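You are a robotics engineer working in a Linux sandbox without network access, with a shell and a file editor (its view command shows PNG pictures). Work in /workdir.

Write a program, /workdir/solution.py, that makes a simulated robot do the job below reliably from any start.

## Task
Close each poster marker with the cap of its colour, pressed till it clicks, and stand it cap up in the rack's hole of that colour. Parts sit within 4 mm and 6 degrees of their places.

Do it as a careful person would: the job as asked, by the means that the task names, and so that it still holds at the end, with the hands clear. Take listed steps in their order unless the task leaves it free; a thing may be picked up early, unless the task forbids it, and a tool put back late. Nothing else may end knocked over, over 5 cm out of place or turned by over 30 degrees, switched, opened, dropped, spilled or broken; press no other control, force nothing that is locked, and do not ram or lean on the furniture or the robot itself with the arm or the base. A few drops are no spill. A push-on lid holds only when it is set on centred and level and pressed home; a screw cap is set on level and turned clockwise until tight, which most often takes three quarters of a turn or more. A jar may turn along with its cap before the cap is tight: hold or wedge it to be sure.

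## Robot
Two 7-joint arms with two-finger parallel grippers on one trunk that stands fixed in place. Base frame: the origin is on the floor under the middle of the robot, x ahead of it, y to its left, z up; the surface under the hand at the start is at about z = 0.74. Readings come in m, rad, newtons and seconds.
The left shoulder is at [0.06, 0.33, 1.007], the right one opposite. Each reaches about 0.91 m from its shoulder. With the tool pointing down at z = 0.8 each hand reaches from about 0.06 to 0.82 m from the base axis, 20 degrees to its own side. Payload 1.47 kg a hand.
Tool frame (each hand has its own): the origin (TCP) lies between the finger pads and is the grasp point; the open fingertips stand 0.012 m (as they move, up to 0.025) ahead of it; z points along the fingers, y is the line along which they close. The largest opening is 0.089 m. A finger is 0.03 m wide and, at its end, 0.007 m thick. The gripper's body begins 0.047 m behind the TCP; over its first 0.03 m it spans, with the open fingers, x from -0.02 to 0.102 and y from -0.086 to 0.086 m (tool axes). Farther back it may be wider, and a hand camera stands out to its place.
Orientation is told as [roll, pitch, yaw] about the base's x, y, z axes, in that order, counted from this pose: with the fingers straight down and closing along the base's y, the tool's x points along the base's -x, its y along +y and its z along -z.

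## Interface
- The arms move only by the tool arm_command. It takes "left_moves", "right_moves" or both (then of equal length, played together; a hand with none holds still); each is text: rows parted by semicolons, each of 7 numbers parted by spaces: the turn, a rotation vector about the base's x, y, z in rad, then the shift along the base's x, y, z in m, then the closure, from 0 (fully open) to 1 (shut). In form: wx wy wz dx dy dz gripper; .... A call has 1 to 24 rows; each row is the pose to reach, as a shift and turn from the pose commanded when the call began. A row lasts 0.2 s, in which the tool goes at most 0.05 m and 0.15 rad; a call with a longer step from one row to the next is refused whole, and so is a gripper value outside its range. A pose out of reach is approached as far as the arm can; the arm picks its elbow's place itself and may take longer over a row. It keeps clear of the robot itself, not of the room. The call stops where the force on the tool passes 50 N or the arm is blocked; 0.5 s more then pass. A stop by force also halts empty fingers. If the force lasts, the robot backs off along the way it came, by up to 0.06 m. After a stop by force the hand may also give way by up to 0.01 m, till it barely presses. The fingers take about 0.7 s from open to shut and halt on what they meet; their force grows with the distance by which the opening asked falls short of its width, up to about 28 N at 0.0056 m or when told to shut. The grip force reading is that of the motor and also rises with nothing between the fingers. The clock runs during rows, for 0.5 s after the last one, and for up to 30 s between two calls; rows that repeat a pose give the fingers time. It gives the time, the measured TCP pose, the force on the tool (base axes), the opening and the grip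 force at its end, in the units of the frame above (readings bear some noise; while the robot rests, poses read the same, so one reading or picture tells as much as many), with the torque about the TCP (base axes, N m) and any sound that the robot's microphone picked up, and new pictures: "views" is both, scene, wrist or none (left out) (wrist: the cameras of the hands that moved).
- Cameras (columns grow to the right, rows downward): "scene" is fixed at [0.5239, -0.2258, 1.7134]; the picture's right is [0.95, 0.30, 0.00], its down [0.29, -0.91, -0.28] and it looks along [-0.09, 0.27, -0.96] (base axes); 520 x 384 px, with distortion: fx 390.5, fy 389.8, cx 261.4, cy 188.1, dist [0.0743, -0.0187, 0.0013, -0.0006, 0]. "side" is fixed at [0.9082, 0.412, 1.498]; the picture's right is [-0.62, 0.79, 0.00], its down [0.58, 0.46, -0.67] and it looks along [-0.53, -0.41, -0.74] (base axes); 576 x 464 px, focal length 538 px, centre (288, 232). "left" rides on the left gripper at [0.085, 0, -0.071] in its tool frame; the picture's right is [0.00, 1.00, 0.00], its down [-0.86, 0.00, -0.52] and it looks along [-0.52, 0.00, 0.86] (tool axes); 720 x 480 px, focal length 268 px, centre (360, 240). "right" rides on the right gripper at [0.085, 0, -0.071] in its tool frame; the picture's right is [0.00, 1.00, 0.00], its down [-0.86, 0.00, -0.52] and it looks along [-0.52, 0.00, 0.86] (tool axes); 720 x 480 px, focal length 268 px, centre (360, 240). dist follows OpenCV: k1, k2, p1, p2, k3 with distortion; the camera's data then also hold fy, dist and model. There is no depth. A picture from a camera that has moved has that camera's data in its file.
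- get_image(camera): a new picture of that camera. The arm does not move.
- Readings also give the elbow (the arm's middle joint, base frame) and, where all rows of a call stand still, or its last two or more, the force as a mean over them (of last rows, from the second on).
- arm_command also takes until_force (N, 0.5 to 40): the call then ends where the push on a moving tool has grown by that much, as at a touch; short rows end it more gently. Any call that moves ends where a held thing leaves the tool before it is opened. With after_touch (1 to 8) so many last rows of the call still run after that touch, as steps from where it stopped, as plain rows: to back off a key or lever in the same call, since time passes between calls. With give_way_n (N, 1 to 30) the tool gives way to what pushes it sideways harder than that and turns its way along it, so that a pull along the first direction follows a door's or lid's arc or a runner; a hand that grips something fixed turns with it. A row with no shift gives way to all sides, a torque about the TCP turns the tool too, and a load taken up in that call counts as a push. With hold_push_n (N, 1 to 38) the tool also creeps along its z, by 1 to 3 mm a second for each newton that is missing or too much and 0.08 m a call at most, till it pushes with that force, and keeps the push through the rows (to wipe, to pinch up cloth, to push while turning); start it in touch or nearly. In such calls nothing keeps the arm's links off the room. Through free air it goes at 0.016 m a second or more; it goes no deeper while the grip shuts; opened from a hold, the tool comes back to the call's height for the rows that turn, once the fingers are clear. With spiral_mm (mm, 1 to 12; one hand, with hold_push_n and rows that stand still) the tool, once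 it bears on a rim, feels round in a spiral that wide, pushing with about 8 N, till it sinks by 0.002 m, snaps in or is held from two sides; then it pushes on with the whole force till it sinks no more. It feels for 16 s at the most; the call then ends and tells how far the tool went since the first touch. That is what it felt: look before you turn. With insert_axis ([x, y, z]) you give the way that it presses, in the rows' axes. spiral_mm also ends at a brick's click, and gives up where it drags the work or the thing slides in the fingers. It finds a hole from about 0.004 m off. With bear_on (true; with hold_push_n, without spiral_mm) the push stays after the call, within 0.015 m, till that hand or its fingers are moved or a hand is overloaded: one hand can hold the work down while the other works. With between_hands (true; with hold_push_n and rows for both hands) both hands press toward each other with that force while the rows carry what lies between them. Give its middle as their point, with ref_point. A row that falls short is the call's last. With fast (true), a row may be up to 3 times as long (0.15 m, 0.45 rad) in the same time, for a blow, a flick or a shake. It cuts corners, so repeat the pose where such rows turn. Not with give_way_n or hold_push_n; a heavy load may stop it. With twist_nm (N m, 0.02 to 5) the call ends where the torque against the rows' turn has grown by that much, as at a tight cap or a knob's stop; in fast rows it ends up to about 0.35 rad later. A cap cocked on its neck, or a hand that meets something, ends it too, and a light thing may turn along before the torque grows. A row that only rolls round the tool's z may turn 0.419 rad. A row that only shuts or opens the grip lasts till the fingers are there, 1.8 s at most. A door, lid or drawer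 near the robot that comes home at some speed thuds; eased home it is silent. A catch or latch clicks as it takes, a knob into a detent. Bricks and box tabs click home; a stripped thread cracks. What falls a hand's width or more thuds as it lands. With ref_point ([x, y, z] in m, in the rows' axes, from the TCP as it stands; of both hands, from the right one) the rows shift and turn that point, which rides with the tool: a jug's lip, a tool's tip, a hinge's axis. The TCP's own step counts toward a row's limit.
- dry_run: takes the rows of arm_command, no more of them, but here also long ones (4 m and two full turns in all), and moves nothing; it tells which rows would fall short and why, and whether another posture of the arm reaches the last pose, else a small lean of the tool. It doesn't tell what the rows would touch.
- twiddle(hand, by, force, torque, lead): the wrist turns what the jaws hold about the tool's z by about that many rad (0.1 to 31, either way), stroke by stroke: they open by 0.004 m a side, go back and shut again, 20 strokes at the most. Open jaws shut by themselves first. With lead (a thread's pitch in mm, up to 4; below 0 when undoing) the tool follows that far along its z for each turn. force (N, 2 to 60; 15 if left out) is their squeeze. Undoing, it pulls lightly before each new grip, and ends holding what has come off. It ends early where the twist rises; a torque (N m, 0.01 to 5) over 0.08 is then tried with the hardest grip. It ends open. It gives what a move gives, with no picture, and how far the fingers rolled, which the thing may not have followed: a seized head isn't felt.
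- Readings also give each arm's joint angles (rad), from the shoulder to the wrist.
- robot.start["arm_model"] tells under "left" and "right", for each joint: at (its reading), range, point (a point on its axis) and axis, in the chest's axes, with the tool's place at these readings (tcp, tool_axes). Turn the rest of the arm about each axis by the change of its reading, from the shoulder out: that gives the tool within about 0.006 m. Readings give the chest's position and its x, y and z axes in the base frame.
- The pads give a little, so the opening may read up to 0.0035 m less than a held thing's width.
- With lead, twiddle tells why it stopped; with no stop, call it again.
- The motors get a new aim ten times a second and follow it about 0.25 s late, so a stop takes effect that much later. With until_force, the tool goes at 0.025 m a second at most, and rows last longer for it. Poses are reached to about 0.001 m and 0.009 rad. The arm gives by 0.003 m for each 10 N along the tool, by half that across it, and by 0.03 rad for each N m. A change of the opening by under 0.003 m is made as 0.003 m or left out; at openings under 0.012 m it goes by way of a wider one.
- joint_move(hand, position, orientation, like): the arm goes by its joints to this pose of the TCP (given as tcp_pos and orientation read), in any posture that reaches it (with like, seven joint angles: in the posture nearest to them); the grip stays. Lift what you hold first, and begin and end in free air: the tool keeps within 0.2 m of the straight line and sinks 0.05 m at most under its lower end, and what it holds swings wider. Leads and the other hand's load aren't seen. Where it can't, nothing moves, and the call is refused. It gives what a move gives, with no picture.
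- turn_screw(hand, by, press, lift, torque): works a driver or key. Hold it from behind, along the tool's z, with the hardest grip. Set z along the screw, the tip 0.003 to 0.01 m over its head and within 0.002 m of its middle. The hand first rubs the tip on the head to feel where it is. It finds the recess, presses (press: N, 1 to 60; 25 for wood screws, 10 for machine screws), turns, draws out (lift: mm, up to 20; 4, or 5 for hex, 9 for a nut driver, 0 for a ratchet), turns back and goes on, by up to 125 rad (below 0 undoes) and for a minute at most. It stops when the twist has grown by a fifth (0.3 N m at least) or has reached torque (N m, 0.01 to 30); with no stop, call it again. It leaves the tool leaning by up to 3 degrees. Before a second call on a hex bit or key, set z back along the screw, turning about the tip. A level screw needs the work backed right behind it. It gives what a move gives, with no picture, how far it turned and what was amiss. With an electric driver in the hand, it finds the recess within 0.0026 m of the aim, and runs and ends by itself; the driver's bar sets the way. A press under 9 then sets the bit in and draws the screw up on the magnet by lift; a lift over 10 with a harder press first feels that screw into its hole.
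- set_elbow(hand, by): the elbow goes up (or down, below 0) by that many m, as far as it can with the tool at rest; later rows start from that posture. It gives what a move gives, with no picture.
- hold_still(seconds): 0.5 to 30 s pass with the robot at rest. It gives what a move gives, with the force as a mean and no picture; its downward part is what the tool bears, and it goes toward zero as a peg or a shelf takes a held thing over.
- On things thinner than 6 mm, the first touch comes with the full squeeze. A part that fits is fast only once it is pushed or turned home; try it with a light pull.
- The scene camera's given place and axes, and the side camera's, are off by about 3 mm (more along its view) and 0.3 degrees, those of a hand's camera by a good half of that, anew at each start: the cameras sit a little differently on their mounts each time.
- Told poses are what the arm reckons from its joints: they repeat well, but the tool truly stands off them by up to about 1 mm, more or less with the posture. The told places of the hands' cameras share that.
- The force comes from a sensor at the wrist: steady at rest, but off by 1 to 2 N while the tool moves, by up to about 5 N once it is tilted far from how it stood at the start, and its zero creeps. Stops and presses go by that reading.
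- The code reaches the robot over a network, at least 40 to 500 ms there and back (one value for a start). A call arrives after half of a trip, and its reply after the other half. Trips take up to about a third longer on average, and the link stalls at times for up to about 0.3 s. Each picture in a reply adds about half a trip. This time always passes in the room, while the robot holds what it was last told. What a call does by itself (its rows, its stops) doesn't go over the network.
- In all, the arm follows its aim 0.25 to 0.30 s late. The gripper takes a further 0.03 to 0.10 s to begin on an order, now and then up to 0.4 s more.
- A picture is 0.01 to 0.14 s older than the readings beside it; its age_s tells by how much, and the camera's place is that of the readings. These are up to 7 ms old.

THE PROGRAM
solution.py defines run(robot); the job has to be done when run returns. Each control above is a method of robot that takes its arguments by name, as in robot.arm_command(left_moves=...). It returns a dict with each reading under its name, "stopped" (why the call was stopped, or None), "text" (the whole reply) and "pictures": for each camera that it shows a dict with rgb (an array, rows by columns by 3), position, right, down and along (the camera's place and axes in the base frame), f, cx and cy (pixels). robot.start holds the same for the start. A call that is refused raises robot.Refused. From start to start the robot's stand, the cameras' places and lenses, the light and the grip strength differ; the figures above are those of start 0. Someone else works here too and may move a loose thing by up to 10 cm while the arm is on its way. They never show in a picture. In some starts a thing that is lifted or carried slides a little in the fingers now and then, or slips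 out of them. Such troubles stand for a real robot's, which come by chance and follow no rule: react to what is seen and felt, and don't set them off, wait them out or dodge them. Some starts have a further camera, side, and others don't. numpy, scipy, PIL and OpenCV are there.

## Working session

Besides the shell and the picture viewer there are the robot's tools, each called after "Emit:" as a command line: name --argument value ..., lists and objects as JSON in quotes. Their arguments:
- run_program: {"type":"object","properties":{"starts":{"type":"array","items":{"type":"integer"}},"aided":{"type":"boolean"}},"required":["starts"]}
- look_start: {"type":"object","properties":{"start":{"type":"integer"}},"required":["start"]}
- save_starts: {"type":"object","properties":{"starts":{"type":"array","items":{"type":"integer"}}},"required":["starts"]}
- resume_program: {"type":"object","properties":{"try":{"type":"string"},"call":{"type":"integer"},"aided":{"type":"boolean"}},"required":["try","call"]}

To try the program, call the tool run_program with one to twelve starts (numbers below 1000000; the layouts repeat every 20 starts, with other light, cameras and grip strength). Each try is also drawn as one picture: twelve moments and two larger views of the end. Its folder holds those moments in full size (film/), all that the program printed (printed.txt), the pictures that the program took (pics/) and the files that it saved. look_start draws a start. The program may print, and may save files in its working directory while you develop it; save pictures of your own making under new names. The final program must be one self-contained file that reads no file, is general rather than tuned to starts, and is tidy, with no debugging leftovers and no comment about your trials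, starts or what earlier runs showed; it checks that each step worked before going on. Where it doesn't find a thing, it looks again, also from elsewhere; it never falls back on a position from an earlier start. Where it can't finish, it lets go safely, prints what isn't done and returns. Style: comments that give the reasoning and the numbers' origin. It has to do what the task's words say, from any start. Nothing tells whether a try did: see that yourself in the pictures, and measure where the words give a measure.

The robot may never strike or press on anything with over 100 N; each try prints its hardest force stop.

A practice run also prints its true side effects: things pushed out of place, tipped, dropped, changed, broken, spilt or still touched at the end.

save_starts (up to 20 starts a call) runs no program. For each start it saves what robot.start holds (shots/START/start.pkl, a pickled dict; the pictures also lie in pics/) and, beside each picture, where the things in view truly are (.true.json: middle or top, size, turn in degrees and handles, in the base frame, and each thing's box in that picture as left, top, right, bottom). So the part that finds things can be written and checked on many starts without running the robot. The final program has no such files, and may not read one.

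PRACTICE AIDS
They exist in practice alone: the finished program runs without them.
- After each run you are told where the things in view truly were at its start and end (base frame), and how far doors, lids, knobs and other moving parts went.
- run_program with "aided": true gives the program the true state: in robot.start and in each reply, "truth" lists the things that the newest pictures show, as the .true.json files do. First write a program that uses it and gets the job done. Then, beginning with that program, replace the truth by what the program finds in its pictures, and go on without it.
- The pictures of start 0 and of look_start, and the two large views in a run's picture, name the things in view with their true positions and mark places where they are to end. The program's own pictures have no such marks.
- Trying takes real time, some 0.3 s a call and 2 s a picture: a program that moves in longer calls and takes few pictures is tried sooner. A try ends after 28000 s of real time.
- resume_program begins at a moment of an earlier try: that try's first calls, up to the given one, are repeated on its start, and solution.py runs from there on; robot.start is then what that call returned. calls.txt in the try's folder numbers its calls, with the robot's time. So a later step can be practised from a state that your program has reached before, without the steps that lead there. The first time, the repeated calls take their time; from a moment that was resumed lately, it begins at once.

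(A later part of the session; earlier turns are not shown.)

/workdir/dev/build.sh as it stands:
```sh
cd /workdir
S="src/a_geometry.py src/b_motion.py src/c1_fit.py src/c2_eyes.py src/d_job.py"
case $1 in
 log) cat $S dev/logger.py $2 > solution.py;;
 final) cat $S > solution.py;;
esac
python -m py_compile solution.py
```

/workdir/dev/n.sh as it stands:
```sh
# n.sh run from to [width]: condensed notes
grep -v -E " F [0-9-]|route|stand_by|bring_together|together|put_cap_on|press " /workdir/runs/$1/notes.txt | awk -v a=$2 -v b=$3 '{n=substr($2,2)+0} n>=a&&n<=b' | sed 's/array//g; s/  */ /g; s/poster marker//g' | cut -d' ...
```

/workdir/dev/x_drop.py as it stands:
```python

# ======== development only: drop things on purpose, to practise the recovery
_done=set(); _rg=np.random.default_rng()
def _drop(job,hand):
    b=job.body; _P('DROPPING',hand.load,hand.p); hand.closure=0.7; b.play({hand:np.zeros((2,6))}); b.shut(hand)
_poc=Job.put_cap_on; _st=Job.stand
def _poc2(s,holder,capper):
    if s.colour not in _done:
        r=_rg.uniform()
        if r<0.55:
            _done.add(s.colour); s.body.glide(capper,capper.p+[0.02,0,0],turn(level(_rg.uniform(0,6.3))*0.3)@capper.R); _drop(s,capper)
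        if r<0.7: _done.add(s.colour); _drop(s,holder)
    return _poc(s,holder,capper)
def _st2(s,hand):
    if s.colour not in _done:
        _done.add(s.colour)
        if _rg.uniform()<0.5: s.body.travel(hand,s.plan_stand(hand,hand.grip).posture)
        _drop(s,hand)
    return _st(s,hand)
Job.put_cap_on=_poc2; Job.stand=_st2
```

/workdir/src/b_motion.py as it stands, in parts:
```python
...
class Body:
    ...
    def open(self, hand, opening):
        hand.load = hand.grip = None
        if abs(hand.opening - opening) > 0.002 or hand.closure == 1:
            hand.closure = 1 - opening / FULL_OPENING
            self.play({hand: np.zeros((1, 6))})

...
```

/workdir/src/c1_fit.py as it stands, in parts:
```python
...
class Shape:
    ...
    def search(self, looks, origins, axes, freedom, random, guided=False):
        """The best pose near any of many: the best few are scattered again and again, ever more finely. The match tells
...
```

Emit:
run_program --starts '[31,32,33,34]' --aided true

```text
start 31: the program ran to its end; ended at 752 s after 520 calls; force stops 0; side effects: none; picture: runs/019_start31/film.png
truly, at the start (base frame, m): red poster marker middle [0.544, -0.319, 0.757], turned 90.0 degrees; orange poster marker middle [0.544, 0.156, 0.757], turned 90.0 degrees; yellow poster marker middle [0.544, -0.219, 0.757], turned 90.0 degrees; green poster marker middle [0.544, 0.248, 0.757], turned 90.0 degrees; blue poster marker middle [0.544, 0.11, 0.757], turned 90.0 degrees; purple poster marker middle [0.526, -0.269, 0.757], turned 90.0 degrees; black poster marker middle [0.526, 0.202, 0.757], turned 90.0 degrees; red poster marker cap middle [0.49, -0.014, 0.766], turned 90.0 degrees; orange poster marker cap middle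 [0.545, -0.122, 0.766], turned 90.0 degrees; yellow poster marker cap middle [0.545, 0.022, 0.766], turned 90.0 degrees; green poster marker cap middle [0.49, -0.086, 0.766], turned 90.0 degrees; blue poster marker cap middle [0.49, -0.158, 0.766], turned 90.0 degrees; purple poster marker cap middle [0.49, 0.058, 0.766], turned 90.0 degrees; black poster marker cap middle [0.545, -0.05, 0.766], turned 90.0 degrees; marker work board middle [0.59, -0.05, 0.746], turned -90.0 degrees
truly, at the end (base frame, m): red poster marker middle [0.684, 0.064, 0.825], turned -89.0 degrees; orange poster marker middle [0.684, 0.026, 0.825], turned -5.0 degrees; yellow poster marker middle [0.685, -0.013, 0.825], turned 5.0 degrees; green poster marker middle [0.684, -0.05, 0.825], turned 170.0 degrees; blue poster marker middle [0.685, -0.089, 0.825], turned -21.0 degrees; purple poster marker middle [0.685, -0.127, 0.825], turned 12.0 degrees; black poster marker middle [0.684, -0.164, 0.825], turned -109.0 degrees; red poster marker cap middle [0.684, 0.064, 0.882], turned -125.0 degrees; orange poster marker cap middle [0.684, 0.026, 0.882], turned 105.0 degrees; yellow poster marker cap middle [0.685, -0.013, 0.882], turned 71.0 degrees; green poster marker cap middle [0.684, -0.05, 0.882], turned -165.0 degrees; blue poster marker cap middle [0.685, -0.089, 0.882], turned 95.0 degrees; purple poster marker cap middle [0.685, -0.127, 0.882], turned 75.0 degrees; black poster marker cap middle [0.684, -0.164, 0.882], turned 51.0 degrees
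All markers are closed and stand in the rack.

start 32: the program ran to its end; ended at 882 s after 581 calls; force stops 0; side effects: none; picture: runs/019_start32/film.png
truly, at the start (base frame, m): red poster marker middle [0.544, -0.219, 0.757], turned 90.0 degrees; orange poster marker middle [0.544, 0.256, 0.757], turned 90.0 degrees; yellow poster marker middle [0.544, -0.119, 0.757], turned 90.0 degrees; green poster marker middle [0.544, 0.348, 0.757], turned 90.0 degrees; blue poster marker middle [0.544, 0.21, 0.757], turned 90.0 degrees; purple poster marker middle [0.526, -0.169, 0.757], turned 90.0 degrees; black poster marker middle [0.526, 0.302, 0.757], turned 90.0 degrees; red poster marker cap middle [0.49, 0.086, 0.766], turned 90.0 degrees; orange poster marker cap middle [0.545, -0.022, 0.766], turned 90.0 degrees; yellow poster marker cap middle [0.545, 0.122, 0.766], turned 90.0 degrees; green poster marker cap middle [0.49, 0.014, 0.766], turned 90.0 degrees; blue poster marker cap middle [0.49, -0.058, 0.766], turned 90.0 degrees; purple poster marker cap middle [0.49, 0.158, 0.766], turned 90.0 degrees; black poster marker cap middle [0.545, 0.05, 0.766], turned 90.0 degrees; marker work board middle [0.59, 0.05, 0.746], turned -90.0 degrees; marker rack middle [0.678, 0.05, 0.772], turned -90.0 degrees
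truly, at the end (base frame, m): red poster marker middle [0.684, 0.163, 0.825], turned 178.0 degrees; orange poster marker middle [0.685, 0.126, 0.825], turned 176.0 degrees; yellow poster marker middle [0.685, 0.087, 0.825], turned 70.0 degrees; green poster marker middle [0.685, 0.049, 0.825], turned 175.0 degrees; blue poster marker middle [0.685, 0.012, 0.825], turned 165.0 degrees; purple poster marker middle [0.685, -0.027, 0.825], turned 6.0 degrees; black poster marker middle [0.685, -0.064, 0.825], turned -160.0 degrees; red poster marker cap middle [0.684, 0.163, 0.882], turned 84.0 degrees; orange poster marker cap middle [0.685, 0.126, 0.882], turned -108.0 degrees; yellow poster marker cap middle [0.685, 0.087, 0.882], turned 152.0 degrees; green poster marker cap middle [0.685, 0.049, 0.882], turned -61.0 degrees; blue poster marker cap middle [0.685, 0.012, 0.882], turned -145.0 degrees; purple poster marker cap middle [0.685, -0.027, 0.882], turned 73.0 degrees; black poster marker cap middle [0.685, -0.064, 0.882], turned -110.0 degrees
All markers are closed and stand in the rack.

start 33: the program ran to its end; ended at 857 s after 576 calls; force stops 0; side effects: none; picture: runs/019_start33/film.png
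truly, at the start (base frame, m): red poster marker middle [0.644, -0.219, 0.757], turned 90.0 degrees; orange poster marker middle [0.644, 0.256, 0.757], turned 90.0 degrees; yellow poster marker middle [0.644, -0.119, 0.757], turned 90.0 degrees; green poster marker middle [0.644, 0.348, 0.757], turned 90.0 degrees; blue poster marker middle [0.644, 0.21, 0.757], turned 90.0 degrees; purple poster marker middle [0.626, -0.169, 0.757], turned 90.0 degrees; black poster marker middle [0.626, 0.302, 0.757], turned 90.0 degrees; red poster marker cap middle [0.59, 0.086, 0.766], turned 90.0 degrees; orange poster marker cap middle [0.645, -0.022, 0.766], turned 90.0 degrees; yellow poster marker cap middle [0.645, 0.122, 0.766], turned 90.0 degrees; green poster marker cap middle [0.59, 0.014, 0.766], turned 90.0 degrees; blue poster marker cap middle [0.59, -0.058, 0.766], turned 90.0 degrees; purple poster marker cap middle [0.59, 0.158, 0.766], turned 90.0 degrees; black poster marker cap middle [0.645, 0.05, 0.766], turned 90.0 degrees; marker work board middle [0.69, 0.05, 0.746], turned -90.0 degrees; marker rack middle [0.778, 0.05, 0.772], turned -90.0 degrees
truly, at the end (base frame, m): red poster marker middle [0.784, 0.165, 0.825], turned -2.0 degrees; orange poster marker middle [0.785, 0.127, 0.825], turned -11.0 degrees; yellow poster marker middle [0.785, 0.089, 0.825], turned 123.0 degrees; green poster marker middle [0.784, 0.05, 0.825], turned -7.0 degrees; blue poster marker middle [0.784, 0.013, 0.825], turned -5.0 degrees; purple poster marker middle [0.784, -0.025, 0.825], turned 5.0 degrees; black poster marker middle [0.784, -0.063, 0.825], turned 39.0 degrees; red poster marker cap middle [0.784, 0.165, 0.882], turned -35.0 degrees; orange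 poster marker cap middle [0.785, 0.127, 0.882], turned 61.0 degrees; yellow poster marker cap middle [0.785, 0.089, 0.882], turned 85.0 degrees; green poster marker cap middle [0.784, 0.05, 0.882], turned 90.0 degrees; blue poster marker cap middle [0.784, 0.013, 0.882], turned 165.0 degrees; purple poster marker cap middle [0.784, -0.025, 0.882], turned 46.0 degrees; black poster marker cap middle [0.784, -0.063, 0.882], turned 119.0 degrees
All markers are closed and stand in the rack.

start 34: the program ran to its end; ended at 849 s after 573 calls; force stops 0; side effects: none; picture: runs/019_start34/film.png
truly, at the start (base frame, m): red poster marker middle [0.594, -0.219, 0.757], turned 90.0 degrees; orange poster marker middle [0.594, 0.256, 0.757], turned 90.0 degrees; yellow poster marker middle [0.594, -0.119, 0.757], turned 90.0 degrees; green poster marker middle [0.594, 0.348, 0.757], turned 90.0 degrees; blue poster marker middle [0.594, 0.21, 0.757], turned 90.0 degrees; purple poster marker middle [0.576, -0.169, 0.757], turned 90.0 degrees; black poster marker middle [0.576, 0.302, 0.757], turned 90.0 degrees; red poster marker cap middle [0.54, 0.086, 0.766], turned 90.0 degrees; orange poster marker cap middle [0.595, -0.022, 0.766], turned 90.0 degrees; yellow poster marker cap middle [0.595, 0.122, 0.766], turned 90.0 degrees; green poster marker cap middle [0.54, 0.014, 0.766], turned 90.0 degrees; blue poster marker cap middle [0.54, -0.058, 0.766], turned 90.0 degrees; purple poster marker cap middle [0.54, 0.158, 0.766], turned 90.0 degrees; black poster marker cap middle [0.595, 0.05, 0.766], turned 90.0 degrees; marker work board middle [0.64, 0.05, 0.746], turned -90.0 degrees; marker rack middle [0.728, 0.05, 0.772],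 turned -90.0 degrees
truly, at the end (base frame, m): red poster marker middle [0.734, 0.164, 0.825], turned 68.0 degrees; orange poster marker middle [0.734, 0.127, 0.825], turned -13.0 degrees; yellow poster marker middle [0.734, 0.088, 0.825], turned 120.0 degrees; green poster marker middle [0.734, 0.05, 0.825], turned -8.0 degrees; blue poster marker middle [0.734, 0.011, 0.825], turned 173.0 degrees; purple poster marker middle [0.735, -0.026, 0.825], turned 5.0 degrees; black poster marker middle [0.734, -0.064, 0.825], turned 8.0 degrees; red poster marker cap middle [0.734, 0.164, 0.882], turned 20.0 degrees; orange poster marker cap middle [0.734, 0.127, 0.882], turned 46.0 degrees; yellow poster marker cap middle [0.734, 0.088, 0.882], turned 115.0 degrees; green poster marker cap middle [0.734, 0.05, 0.882], turned -90.0 degrees; blue poster marker cap middle [0.734, 0.011, 0.882], turned -151.0 degrees; purple poster marker cap middle [0.735, -0.026, 0.882], turned 46.0 degrees; black poster marker cap middle [0.734, -0.064, 0.882], turned 106.0 degrees
All markers are closed and stand in the rack.
```

```bash
cd /workdir; grep -E "TROUBLE|SHORT|REFUSED|MOVED|END|UNSURE" runs/019_*/notes.txt | cut -c1-200; grep -c "press_with_fingertips" runs/019_*/notes.txt; sh dev/build.sh log dev/x_drop.py
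```

```text
runs/019_start31/notes.txt: 752.3 #520 END cpu 75 {'red': 0, 'orange': 0, 'yellow': 0, 'green': 0, 'blue': 0, 'purple': 0, 'black': 0}
runs/019_start32/notes.txt: 881.7 #581 END cpu 82 {'red': 0, 'orange': 0, 'yellow': 0, 'green': 0, 'blue': 0, 'purple': 0, 'black': 0}
runs/019_start33/notes.txt: 856.8 #576 END cpu 84 {'red': 0, 'orange': 0, 'yellow': 0, 'green': 0, 'blue': 0, 'purple': 0, 'black': 0}
runs/019_start34/notes.txt: 849.3 #573 END cpu 88 {'red': 0, 'orange': 0, 'yellow': 0, 'green': 0, 'blue': 0, 'purple': 0, 'black': 0}
runs/019_start31/notes.txt:0
runs/019_start32/notes.txt:0
runs/019_start33/notes.txt:0
runs/019_start34/notes.txt:0
```

Emit:
run_program --starts '[35,36]' --aided true

```text
start 35: the program ran to its end; ended at 1760 s after 933 calls; force stops 0; side effects: none; picture: runs/020_start35/film.png
truly, at the start (base frame, m): red poster marker middle [0.544, -0.319, 0.757], turned 90.0 degrees; orange poster marker middle [0.544, 0.156, 0.757], turned 90.0 degrees; yellow poster marker middle [0.544, -0.219, 0.757], turned 90.0 degrees; green poster marker middle [0.544, 0.248, 0.757], turned 90.0 degrees; blue poster marker middle [0.544, 0.11, 0.757], turned 90.0 degrees; purple poster marker middle [0.526, -0.269, 0.757], turned 90.0 degrees; black poster marker middle [0.526, 0.202, 0.757], turned 90.0 degrees; red poster marker cap middle [0.49, -0.014, 0.766], turned 90.0 degrees; orange poster marker cap middle [0.545, -0.122, 0.766], turned 90.0 degrees; yellow poster marker cap middle [0.545, 0.022, 0.766], turned 90.0 degrees; green poster marker cap middle [0.49, -0.086, 0.766], turned 90.0 degrees; blue poster marker cap middle [0.49, -0.158, 0.766], turned 90.0 degrees; purple poster marker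 cap middle [0.49, 0.058, 0.766], turned 90.0 degrees; black poster marker cap middle [0.545, -0.05, 0.766], turned 90.0 degrees; marker work board middle [0.59, -0.05, 0.746], turned -90.0 degrees; marker rack middle [0.678, -0.05, 0.772], turned -90.0 degrees
truly, at the end (base frame, m): red poster marker middle [0.684, 0.063, 0.825], turned -123.0 degrees; orange poster marker middle [0.685, 0.025, 0.825], turned -8.0 degrees; yellow poster marker middle [0.684, -0.012, 0.825], turned 177.0 degrees; green poster marker middle [0.685, -0.05, 0.825], turned -178.0 degrees; blue poster marker middle [0.685, -0.088, 0.825], turned 79.0 degrees; purple poster marker middle [0.684, -0.127, 0.825], turned 67.0 degrees; black poster marker middle [0.684, -0.165, 0.825], turned 159.0 degrees; red poster marker cap middle [0.684, 0.063, 0.882], turned 26.0 degrees; orange poster marker cap middle [0.685, 0.025, 0.882], turned 153.0 degrees; yellow poster marker cap middle [0.684, -0.012, 0.882], turned -150.0 degrees; green poster marker cap middle [0.685, -0.05, 0.882], turned 96.0 degrees; blue poster marker cap middle [0.685, -0.088, 0.882], turned 112.0 degrees; purple poster marker cap middle [0.684, -0.127, 0.882], turned -169.0 degrees; black poster marker cap middle [0.684, -0.165, 0.882], turned 92.0 degrees
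Setback: the yellow cap slipped out of the fingers.
Setback: the left arm fell short: out of reach.
Setback: the left arm fell short: out of reach.
Setback: the orange cap slipped out of the fingers.
Setback: the green marker slipped out of the fingers.
Setback: the red marker slipped out of the fingers.
Setback: the blue marker slipped out of the fingers.
Setback: the blue cap slipped out of the fingers.
Setback: the blue cap slipped out of the fingers.
Setback: the purple closed marker slipped out of the fingers.
Setback: the purple closed marker isn't seen in the right hand.
Setback: the black cap slipped out of the fingers.
All markers are closed and stand in the rack.

start 36: the program ran to its end; ended at 1084 s after 633 calls; force stops 0; side effects: none; picture: runs/020_start36/film.png
truly, at the start (base frame, m): red poster marker middle [0.544, -0.219, 0.757], turned 90.0 degrees; orange poster marker middle [0.544, 0.256, 0.757], turned 90.0 degrees; yellow poster marker middle [0.544, -0.119, 0.757], turned 90.0 degrees; green poster marker middle [0.544, 0.348, 0.757], turned 90.0 degrees; blue poster marker middle [0.544, 0.21, 0.757], turned 90.0 degrees; purple poster marker middle [0.526, -0.169, 0.757], turned 90.0 degrees; black poster marker middle [0.526, 0.302, 0.757], turned 90.0 degrees; red poster marker cap middle [0.49, 0.086, 0.766], turned 90.0 degrees; orange poster marker cap middle [0.545, -0.022, 0.766], turned 90.0 degrees; yellow poster marker cap middle [0.545, 0.122, 0.766], turned 90.0 degrees; green poster marker cap middle [0.49, 0.014, 0.766], turned 90.0 degrees; blue poster marker cap middle [0.49, -0.058, 0.766], turned 90.0 degrees; purple poster marker cap middle [0.49, 0.158, 0.766], turned 90.0 degrees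; black poster marker cap middle [0.545, 0.05, 0.766], turned 90.0 degrees; marker work board middle [0.59, 0.05, 0.746], turned -90.0 degrees; marker rack middle [0.678, 0.05, 0.772], turned -90.0 degrees
truly, at the end (base frame, m): red poster marker middle [0.684, 0.166, 0.825], turned -129.0 degrees; orange poster marker middle [0.685, 0.128, 0.825], turned -2.0 degrees; yellow poster marker middle [0.685, 0.089, 0.825], turned -8.0 degrees; green poster marker middle [0.685, 0.051, 0.825], turned -20.0 degrees; blue poster marker middle [0.685, 0.013, 0.825], turned 175.0 degrees; purple poster marker middle [0.685, -0.024, 0.825], turned 7.0 degrees; black poster marker middle [0.685, -0.063, 0.825], turned 132.0 degrees; red poster marker cap middle [0.684, 0.166, 0.882], turned 131.0 degrees; orange poster marker cap middle [0.685, 0.128, 0.882], turned 115.0 degrees; yellow poster marker cap middle [0.685, 0.089, 0.882], turned -159.0 degrees; green poster marker cap middle [0.685, 0.051, 0.882], turned -166.0 degrees; blue poster marker cap middle [0.685, 0.013, 0.882], turned 112.0 degrees; purple poster marker cap middle [0.685, -0.024, 0.882], turned -17.0 degrees; black poster marker cap middle [0.685, -0.063, 0.882], turned 101.0 degrees
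Setback: the blue cap slipped out of the fingers.
Setback: the purple cap slipped out of the fingers.
Setback: the fingers shut to 0 mm at the green marker.
Setback: the green cap slipped out of the fingers.
Setback: the black marker slipped out of the fingers.
Setback: the yellow cap slipped out of the fingers.
All markers are closed and stand in the rack.
```

```bash
cd /workdir; grep -E "TROUBLE|SHORT|REFUSED|DROPPING|END|OUT OF|drag|lay_down" runs/020_start35/notes.txt | cut -c1-220;  echo; grep -E "TROUBLE|SHORT|REFUSED|DROPPING|END|OUT OF|drag|lay_down" runs/020_start36/notes.txt | cut -c1-220
```

```text
  87.3 #43 DROPPING yellow cap [0.559 0.018 0.844]
  90.7 #45 TROUBLE the yellow cap slipped out of the fingers
 176.8 #93    REFUSED joint_move it found no way there; nothing moved [array([ 1.157,  0.784,  0.379,  1.861, -1.585,  1.869, -0.063]), array([-0.009,  0.461, -0.005,  2.196,  1.101,  1.293, -2.655])] [ 1.113  0.503  0.4
 184.6 #94    OUT OF REACH
 184.6 #94 TROUBLE the left arm fell short: out of reach
 184.6 #94    REFUSED joint_move it found no way there; nothing moved [array([ 0.463,  1.253,  1.37 ,  1.986, -2.4  ,  2.581, -0.52 ]), array([-0.009,  0.461, -0.005,  2.196,  1.101,  1.293, -2.655])] [ 0.646  1.172  1.4
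 189.6 #95    OUT OF REACH
 189.6 #95 TROUBLE the left arm fell short: out of reach
 189.6 #95   lay_down right
 332.1 #169 DROPPING orange cap [ 0.561 -0.117  0.844]
 335.5 #171 TROUBLE the orange cap slipped out of the fingers
 489.3 #260 DROPPING green marker [0.534 0.246 0.836]
 492.5 #262 TROUBLE the green marker slipped out of the fingers
 633.3 #343 DROPPING red marker [ 0.534 -0.321  0.836]
 636.7 #345 TROUBLE the red marker slipped out of the fingers
 647.2 #351   lay_down left
 679.4 #366   drag_clear red marker
 711.2 #378   drag_clear red marker
 758.8 #400   lay_down right
 920.0 #489 TROUBLE the blue marker slipped out of the fingers
 934.1 #496   lay_down right
 986.5 #521   lay_down right
1050.5 #553 TROUBLE the blue cap slipped out of the fingers
1091.9 #574 DROPPING blue cap [ 0.516 -0.302  0.843]
1095.0 #576 TROUBLE the blue cap slipped out of the fingers
1095.0 #576   lay_down left
1153.0 #605   drag_clear blue cap
1206.2 #630   lay_down right
1299.4 #676    REFUSED joint_move it found no way there; nothing moved [array([ 0.201, -0.396, -0.223,  2.039, -0.082,  1.494, -1.047]), array([ 1.29 ,  0.949, -0.049,  1.569, -1.391,  1.468,  2.142])] [ 0.93   0.517 -0.
1467.8 #767 DROPPING purple closed marker [ 0.493 -0.059  0.884]
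1471.2 #769 TROUBLE the purple closed marker slipped out of the fingers
1544.5 #807 TROUBLE the purple closed marker isn't seen in the right hand
1634.2 #854 DROPPING black cap [ 0.565 -0.052  0.844]
1637.6 #856 TROUBLE the black cap slipped out of the fingers
1759.6 #930 END cpu 146 {'red': 1, 'orange': 1, 'yellow': 3, 'green': 1, 'blue': 3, 'purple': 2, 'black': 1}

  85.1 #43 DROPPING blue cap [ 0.515 -0.053  0.843]
  88.3 #45 TROUBLE the blue cap slipped out of the fingers
 250.8 #140 DROPPING purple cap [0.51  0.16  0.843]
 254.0 #142 TROUBLE the purple cap slipped out of the fingers
 394.4 #229 TROUBLE the fingers shut to 0 mm at the green marker
 434.5 #249 DROPPING green cap [0.511 0.015 0.843]
 437.7 #251 TROUBLE the green cap slipped out of the fingers
 607.0 #348 TROUBLE the black marker slipped out of the fingers
 667.0 #383 DROPPING black closed marker [ 0.457 -0.094  0.881]
 728.4 #419 DROPPING yellow cap [0.566 0.124 0.844]
 731.5 #421 TROUBLE the yellow cap slipped out of the fingers
 944.3 #546 DROPPING orange closed marker [0.512 0.085 0.883]
1051.6 #612 DROPPING red closed marker [0.506 0.013 0.885]
1084.3 #633 END cpu 103 {'red': 0, 'orange': 0, 'yellow': 1, 'green': 2, 'blue': 1, 'purple': 1, 'black': 1}
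```

```bash
cd /workdir; sh dev/n.sh 020_start35 76 100 420; echo ......; sh dev/n.sh 020_start35 767 830 260
```

```text
#79 <measure_held> l d[-0.6 0.1 0.2] 0.0° err [-0.2 -0.1 0.3] | r d[-0.4 0.1 0.2] 0.2° err [-0.5 -0.7 -0.9] lca 0.82/0.38 [N2 0.73/0.38] lma 0.81/0.38 rma 0.72/0.77
#82 <measure_held> l d[ 0.5 -0.3 -0.1] 0.3° err [-0. -0.3 0.5] | r d[0. 0.1 0.1] 0.2° err [-0.5 -0.3 -1. ] [N2 0.72/0.28] lca 0.81/0.38 rca 0.69/0.28 [N2 0.68/0.40] [F2 0.68/0.40] [F2 0.68/0.40] lma 0.67/0.40 rma 0.71/0.77
#84 TOUCH True left 6.8 F [-0.9 0.3 1.2]
#88 arm_command heard snap stopped None
#91 <measure_held> l d[ 0.5 -0.5 -0. ] 0.5° err [ 0.1 -1.1 -0.8] | r d[ 0.4 -0.1 -0.6] 0.2° err [ 0.1 -1.1 -0.8] [N2 0.68/0.38] [F2 0.68/0.39] [F2 0.64/0.39] lcl 0.67/0.37 rcl 0.71/0.55
#93 hand_over right
#93 show right
#93 REFUSED joint_move it found no way there; nothing moved [([ 1.157, 0.784, 0.379, 1.861, -1.585, 1.869, -0.063]), ([-0.009, 0.461, -0.005, 2.196, 1.101, 1.293, -2.655])] [ 1.113 0.503 0.429 1.936 -1.557 1.855 -0.265]
#94 OUT OF REACH
#94 TROUBLE the left arm fell short: out of reach
#94 finish yellow
#94 hand_over right
#94 show right
#94 REFUSED joint_move it found no way there; nothing moved [([ 0.463, 1.253, 1.37 , 1.986, -2.4 , 2.581, -0.52 ]), ([-0.009, 0.461, -0.005, 2.196, 1.101, 1.293, -2.655])] [ 0.646 1.172 1.481 1.884 -2.332 2.71 -0.626]
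#95 OUT OF REACH
#95 TROUBLE the left arm fell short: out of reach
#95 finish yellow
#95 lay_down right
......
#767 DROPPING purple closed marker [ 0.493 -0.059 0.884]
#768 arm_command heard thud stopped None
#769 TROUBLE the purple closed marker slipped out of the fingers
#769 finish purple
#778 <examine> purple closed marker err [ 0.2 -0.6 0.9] [ 0.717 0.697 -0. ] truth [-46.0, 90] rcl 0.09/0.70 rcl 0.09/0.69
#778 PLACE purple closed marker (([ 0.47 , -0.09 , 0.751]), ([0.081, 0.198, 0.977])) -> (([ 0.461, -0.084, 0.758]), ([ 0.717, 0.697, -0. ])) err [ 0.2 -0.6 0.9]
#778 <find> rcl 0.09/0.70 rcl 0.09/0.69
#778 PLACE purple closed marker (([ 0.47 , -0.09 , 0.751]), ([0.081, 0.198, 0.977])) -> (([ 0.461, -0.084, 0.758]), ([ 0.717, 0.697, -0. ])) err [ 0.2 -0.6 0.9]
#778 pick left purple closed marker
#782 <update> purple closed marker err [-0.4 -1.2 0.9] lcl 0.96/0.90
#787 picked at 45.0 ang 90 open 0.016 q [ 0.789 0.508 -0.075 1.745 0.049 0.894 1.473]
#787 hand_over left
#787 show left
#794 <measure_held> l d[0.5 0.2 0.6] 0.5° err [ 0.2 -0. -1. ] [N2 0.81/0.71] lcl 0.82/0.72 rcl 0.84/0.63
#799 stand right
#803 <measure_held> r d[-1.5 -0. 0.7] 0.5° err [-22.8 1.9 6.5] rack [ 0.2 -0. 0.2] [N1 0.32/0.74] [F1 0.33/0.60] rcl 0.40/0.68 rRK 0.80/0.61
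#803 <measure_held> r d[-7.3 -0.8 3.2] 2.3° err [-22.8 1.9 6.5] rack [0.2 0.7 0.7] [N1 0.32/0.74] [F1 0.33/0.60] rcl 0.40/0.68 rRK 0.80/0.61
#805 <measure_held> r d[ 1.7 -0. -0.8] 1.0° err [-26.6 1.2 9.9] rack [-0.1 -0. 0.1] [N1 0.29/0.89] [F1 0.29/0.87] rcl 0.41/0.80 rRK 0.82/0.70
#805 <measure_held> r d[ 6.6 -0. -5.2] 3.4° err [-26.6 1.2 9.9] rack [ 0. -0.1 0. ] [N1 0.29/0.89] [F1 0.29/0.87] rcl 0.41/0.80 rRK 0.82/0.70
#807 <measure_held> [N1 0.17/0.89] [F1 0.25/0.83] rcl 0.30/0.81
#807 TROUBLE the purple closed marker isn't seen in the right hand
#807 finish purple
#807 show right
#821 <measure_held> r d[ 0. 0.2 -0.1] 0.1° err [-0.7 -1.1 -1.1] [N2 0.70/0.56] [F2 0.72/0.59] [F2 0.76/0.57] lcl 0.83/0.59 rcl 0.82/0.83
#821 <measure_held> r d[-45.6 -3.3 22.8] 22.3° err [-0.7 -1.1 -1.1] [N2 0.70/0.56] [F2 0.72/0.59] [F2 0.76/0.57] lcl 0.83/0.59 rcl 0.82/0.83
#821 stand right
#824 <measure_held> r d[ 0.2 0.6 -0.8] 0.2° err [-0.5 -0.5 0.3] rack [-0.2 -0.5 -0.1] [N1 0.74/0.73] rcl 0.74/0.62 rRK 0.84/0.58
#826 <measure_held> r d[0.1 0.3 0.1] 0.2° err [-0.5 -1.1 0.3] rack [ 0.3 -0.2 -0.1] [N1 0.79/0.83] rcl 0.80/0.76 rRK 0.89/0.42
#828 <measure_held> r d[ 0.9 -0.5 -1.1] 0.4° err [-1.1 -1.6 1.5] rack [-0.3 0. -0.1] [N1 0.73/0.92] rcl 0.73/0.83 rRK 0.84/0.61
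#830 TOUCH True left 11.4 F [0. 0.1 0.7]
```

```bash
cd /workdir; sh dev/n.sh 020_start36 218 250 260; echo ....; sh dev/n.sh 020_start36 378 402 260; grep -n "^9[3-5]\b\|^ *9[3-5] " runs/020_start35/calls.txt | cut -c1-300
```

```text
#218 <check_racked> [True] lcl 0.73/0.68
#218 finish green
#218 pick left green marker
#223 <update> green marker err [-0.4 1. -0.5] lma 0.94/1.00
#224 MOVED green  [0.544, 0.348, 0.757] -> [0.603, 0.348, 0.757] 90.0 90
#225 MOVED green  [0.603, 0.348, 0.757] -> [0.638, 0.348, 0.757] 90.0 90
#229 TROUBLE the fingers shut to 0 mm at the green marker
#229 finish green
#234 <examine> green marker err [ 0.9 0.9 -0.5] [1. 0.009 0. ] truth [90.0, 90] 
#234 PLACE green marker (([0.48 , 0.349, 0.756]), ([ 1., -0., 0.])) -> (([0.575, 0.348, 0.756]), ([1. , 0.009, 0. ])) err [ 0.9 0.9 -0.5]
#234 <find> 
#234 PLACE green marker (([0.48 , 0.349, 0.756]), ([ 1., -0., 0.])) -> (([0.575, 0.348, 0.756]), ([1. , 0.009, 0. ])) err [ 0.9 0.9 -0.5]
#234 pick left green marker
#236 <update> green marker err [-0.2 0.9 -0.5] lma 0.95/1.00
#241 picked at 55.0 ang 90 open 0.0156 q [ 0.155 0.485 -0.216 1.789 0.126 0.883 -0.11 ]
#241 pick right green cap
#244 <update> green cap err [ 0.9 0.7 -0.5] rca 0.86/1.00
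#248 picked at 17.0 ang 0 open 0.0172 q [ 0.695 0.412 -0.023 1.868 0.012 0.864 -1.95 ]
#249 DROPPING green cap [0.511 0.015 0.843]
....
#379 arm_command heard snap stopped stopped in row 3 (right hand): the force on the tool changed by as much as was asked; the commanded pose now lies on the row's line, as far along as the tool got
#379 TOUCH True left 5.8 F [ 0.5 -0.3 -0.7]
#381 <measure_held> l d[ 0.6 -0.1 -0.1] 0.4° err [ 1.1 0.9 -1.6] | r d[ 1.2 -0.2 -0.1] 0.5° err [ 1.1 0.9 -1.6] [N2 0.63/0.53] [F2 0.62/0.54] [F2 0.62/0.53] lcl 0.64/0.50 rcl 0.79/0.48
#383 DROPPING black closed marker [ 0.457 -0.094 0.881]
#385 stand right
#391 <measure_held> r d[ 0.3 -0.1 0.2] 0.2° err [-1.1 -0. -0.5] rack [ 0. 0.1 -0. ] [N1 0.72/0.54] rcl 0.79/0.45 rRK 0.90/0.66
#391 <measure_held> r d[ 4.1 -0.4 -1.6] 2.1° err [-1.1 -0. -0.5] rack [ 0.4 0.1 -0.2] [N1 0.72/0.54] rcl 0.79/0.45 rRK 0.90/0.66
#393 <measure_held> r d[-0.4 -0.1 0. ] 0.1° err [-1.1 0.3 0.7] rack [0.1 0.3 0.1] [N1 0.73/0.88] rcl 0.76/0.78 rRK 0.88/0.78
#395 TOUCH True left 10.3 F [-0.4 -0.2 0.8]
#399 <check_racked> [True] rcl 0.61/0.68
#399 finish yellow
#399 pick right yellow marker
93:93 176.8 s arm_command
94:94 184.6 s arm_command
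95:95 189.6 s arm_command
```

```bash
cd /workdir; python - <<'EOF'
import re,glob,collections,numpy as np
S=collections.defaultdict(list)
for f in glob.glob('runs/019_*/notes.txt')+glob.glob('runs/020_*/notes.txt'):
    col=None
    for l in open(f):
        m=re.search(r' finish (\w+)',l)
        if m: col=m.group(1)
        if '<measure_held>' in l and 'RK' in l:
            m=re.search(r'\[N1 ([\d.]+)/([\d.]+)\].*?[lr]cl ([\d.]+)/([\d.]+)',l)
            if m: S[col].append([float(x) for x in m.groups()])
for c,v in S.items():
    v=np.array(v); print(c,len(v),'N1',np.sort(v[:,0])[:8],'cl',np.sort(v[:,2])[:8],'seen',v[:,1].min())
EOF
cat dev/jbase.py; grep -h REFUSED runs/01[2-9]*/notes.txt runs/02*/notes.txt | cut -c1-90
```

```text
blue 14 N1 [0.61 0.62 0.63 0.63 0.64 0.64 0.67 0.68] cl [0.66 0.69 0.72 0.72 0.73 0.73 0.73 0.74] seen 0.59
purple 18 N1 [0.29 0.29 0.32 0.32 0.59 0.61 0.63 0.63] cl [0.4  0.4  0.41 0.41 0.68 0.7  0.73 0.74] seen 0.64
green 14 N1 [0.53 0.56 0.57 0.58 0.58 0.58 0.59 0.62] cl [0.61 0.63 0.65 0.67 0.68 0.69 0.69 0.69] seen 0.53
black 14 N1 [0.66 0.68 0.71 0.71 0.71 0.71 0.72 0.72] cl [0.71 0.73 0.73 0.73 0.75 0.76 0.76 0.78] seen 0.54
yellow 14 N1 [0.63 0.65 0.66 0.71 0.72 0.72 0.73 0.74] cl [0.66 0.71 0.73 0.76 0.76 0.76 0.78 0.79] seen 0.56
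orange 14 N1 [0.56 0.62 0.62 0.62 0.64 0.67 0.68 0.68] cl [0.67 0.69 0.69 0.7  0.71 0.71 0.72 0.72] seen 0.62
red 13 N1 [0.6  0.61 0.65 0.65 0.68 0.68 0.68 0.69] cl [0.65 0.7  0.7  0.71 0.72 0.73 0.73 0.73] seen 0.55
exec(open('/workdir/dev/vbase.py').read()); exec(open('/workdir/src/d_job.py').read())
def job_at(run,n,colour=None):
    d=load(run); e=min(d['log'],key=lambda e:abs(e['n']-n)); body,bench=state(d,e)
    job=Job.__new__(Job); job.bench,job.body,job.hands,job.parts=bench,body,body.hands,bench.parts
    job.eyes=Eyes(body,bench); job.eyes.mounts=mounts(run,e); job.failures=dict.fromkeys(COLOURS,0); job.colour=colour or e['colour']; bench.chocks=np.zeros((1,4))
    return job,d,e
  29.4 #18    REFUSED joint_move it found no way there; nothing moved [array([ 0.597,  0.4
 164.7 #108    REFUSED joint_move it found no way there; nothing moved [array([ 0.346,  0.
 532.4 #370    REFUSED joint_move it found no way there; nothing moved [array([ 0.138,  0.
 442.0 #270    REFUSED joint_move it found no way there; nothing moved [array([ 0.319,  0.
 689.8 #415    REFUSED joint_move it found no way there; nothing moved [array([ 0.712,  0.
 113.0 #75    REFUSED joint_move it found no way there; nothing moved [array([ 0.518,  0.2
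 211.2 #135    REFUSED joint_move it found no way there; nothing moved [array([ 0.304,  0.
 273.2 #194    REFUSED joint_move it found no way there; nothing moved [array([ 1.03 ,  0.
 455.8 #321    REFUSED joint_move it found no way there; nothing moved [array([ 0.18 , -0.
 116.7 #82    REFUSED joint_move it found no way there; nothing moved [array([ 0.332,  0.7
 126.6 #84    REFUSED joint_move it found no way there; nothing moved [array([ 0.386,  0.7
 585.6 #358    REFUSED joint_move it found no way there; nothing moved [array([ 0.641,  0.
 134.5 #94    REFUSED joint_move it found no way there; nothing moved [array([ 0.335,  0.0
 176.8 #93    REFUSED joint_move it found no way there; nothing moved [array([ 1.157,  0.7
 184.6 #94    REFUSED joint_move it found no way there; nothing moved [array([ 0.463,  1.2
1299.4 #676    REFUSED joint_move it found no way there; nothing moved [array([ 0.201, -0.
```

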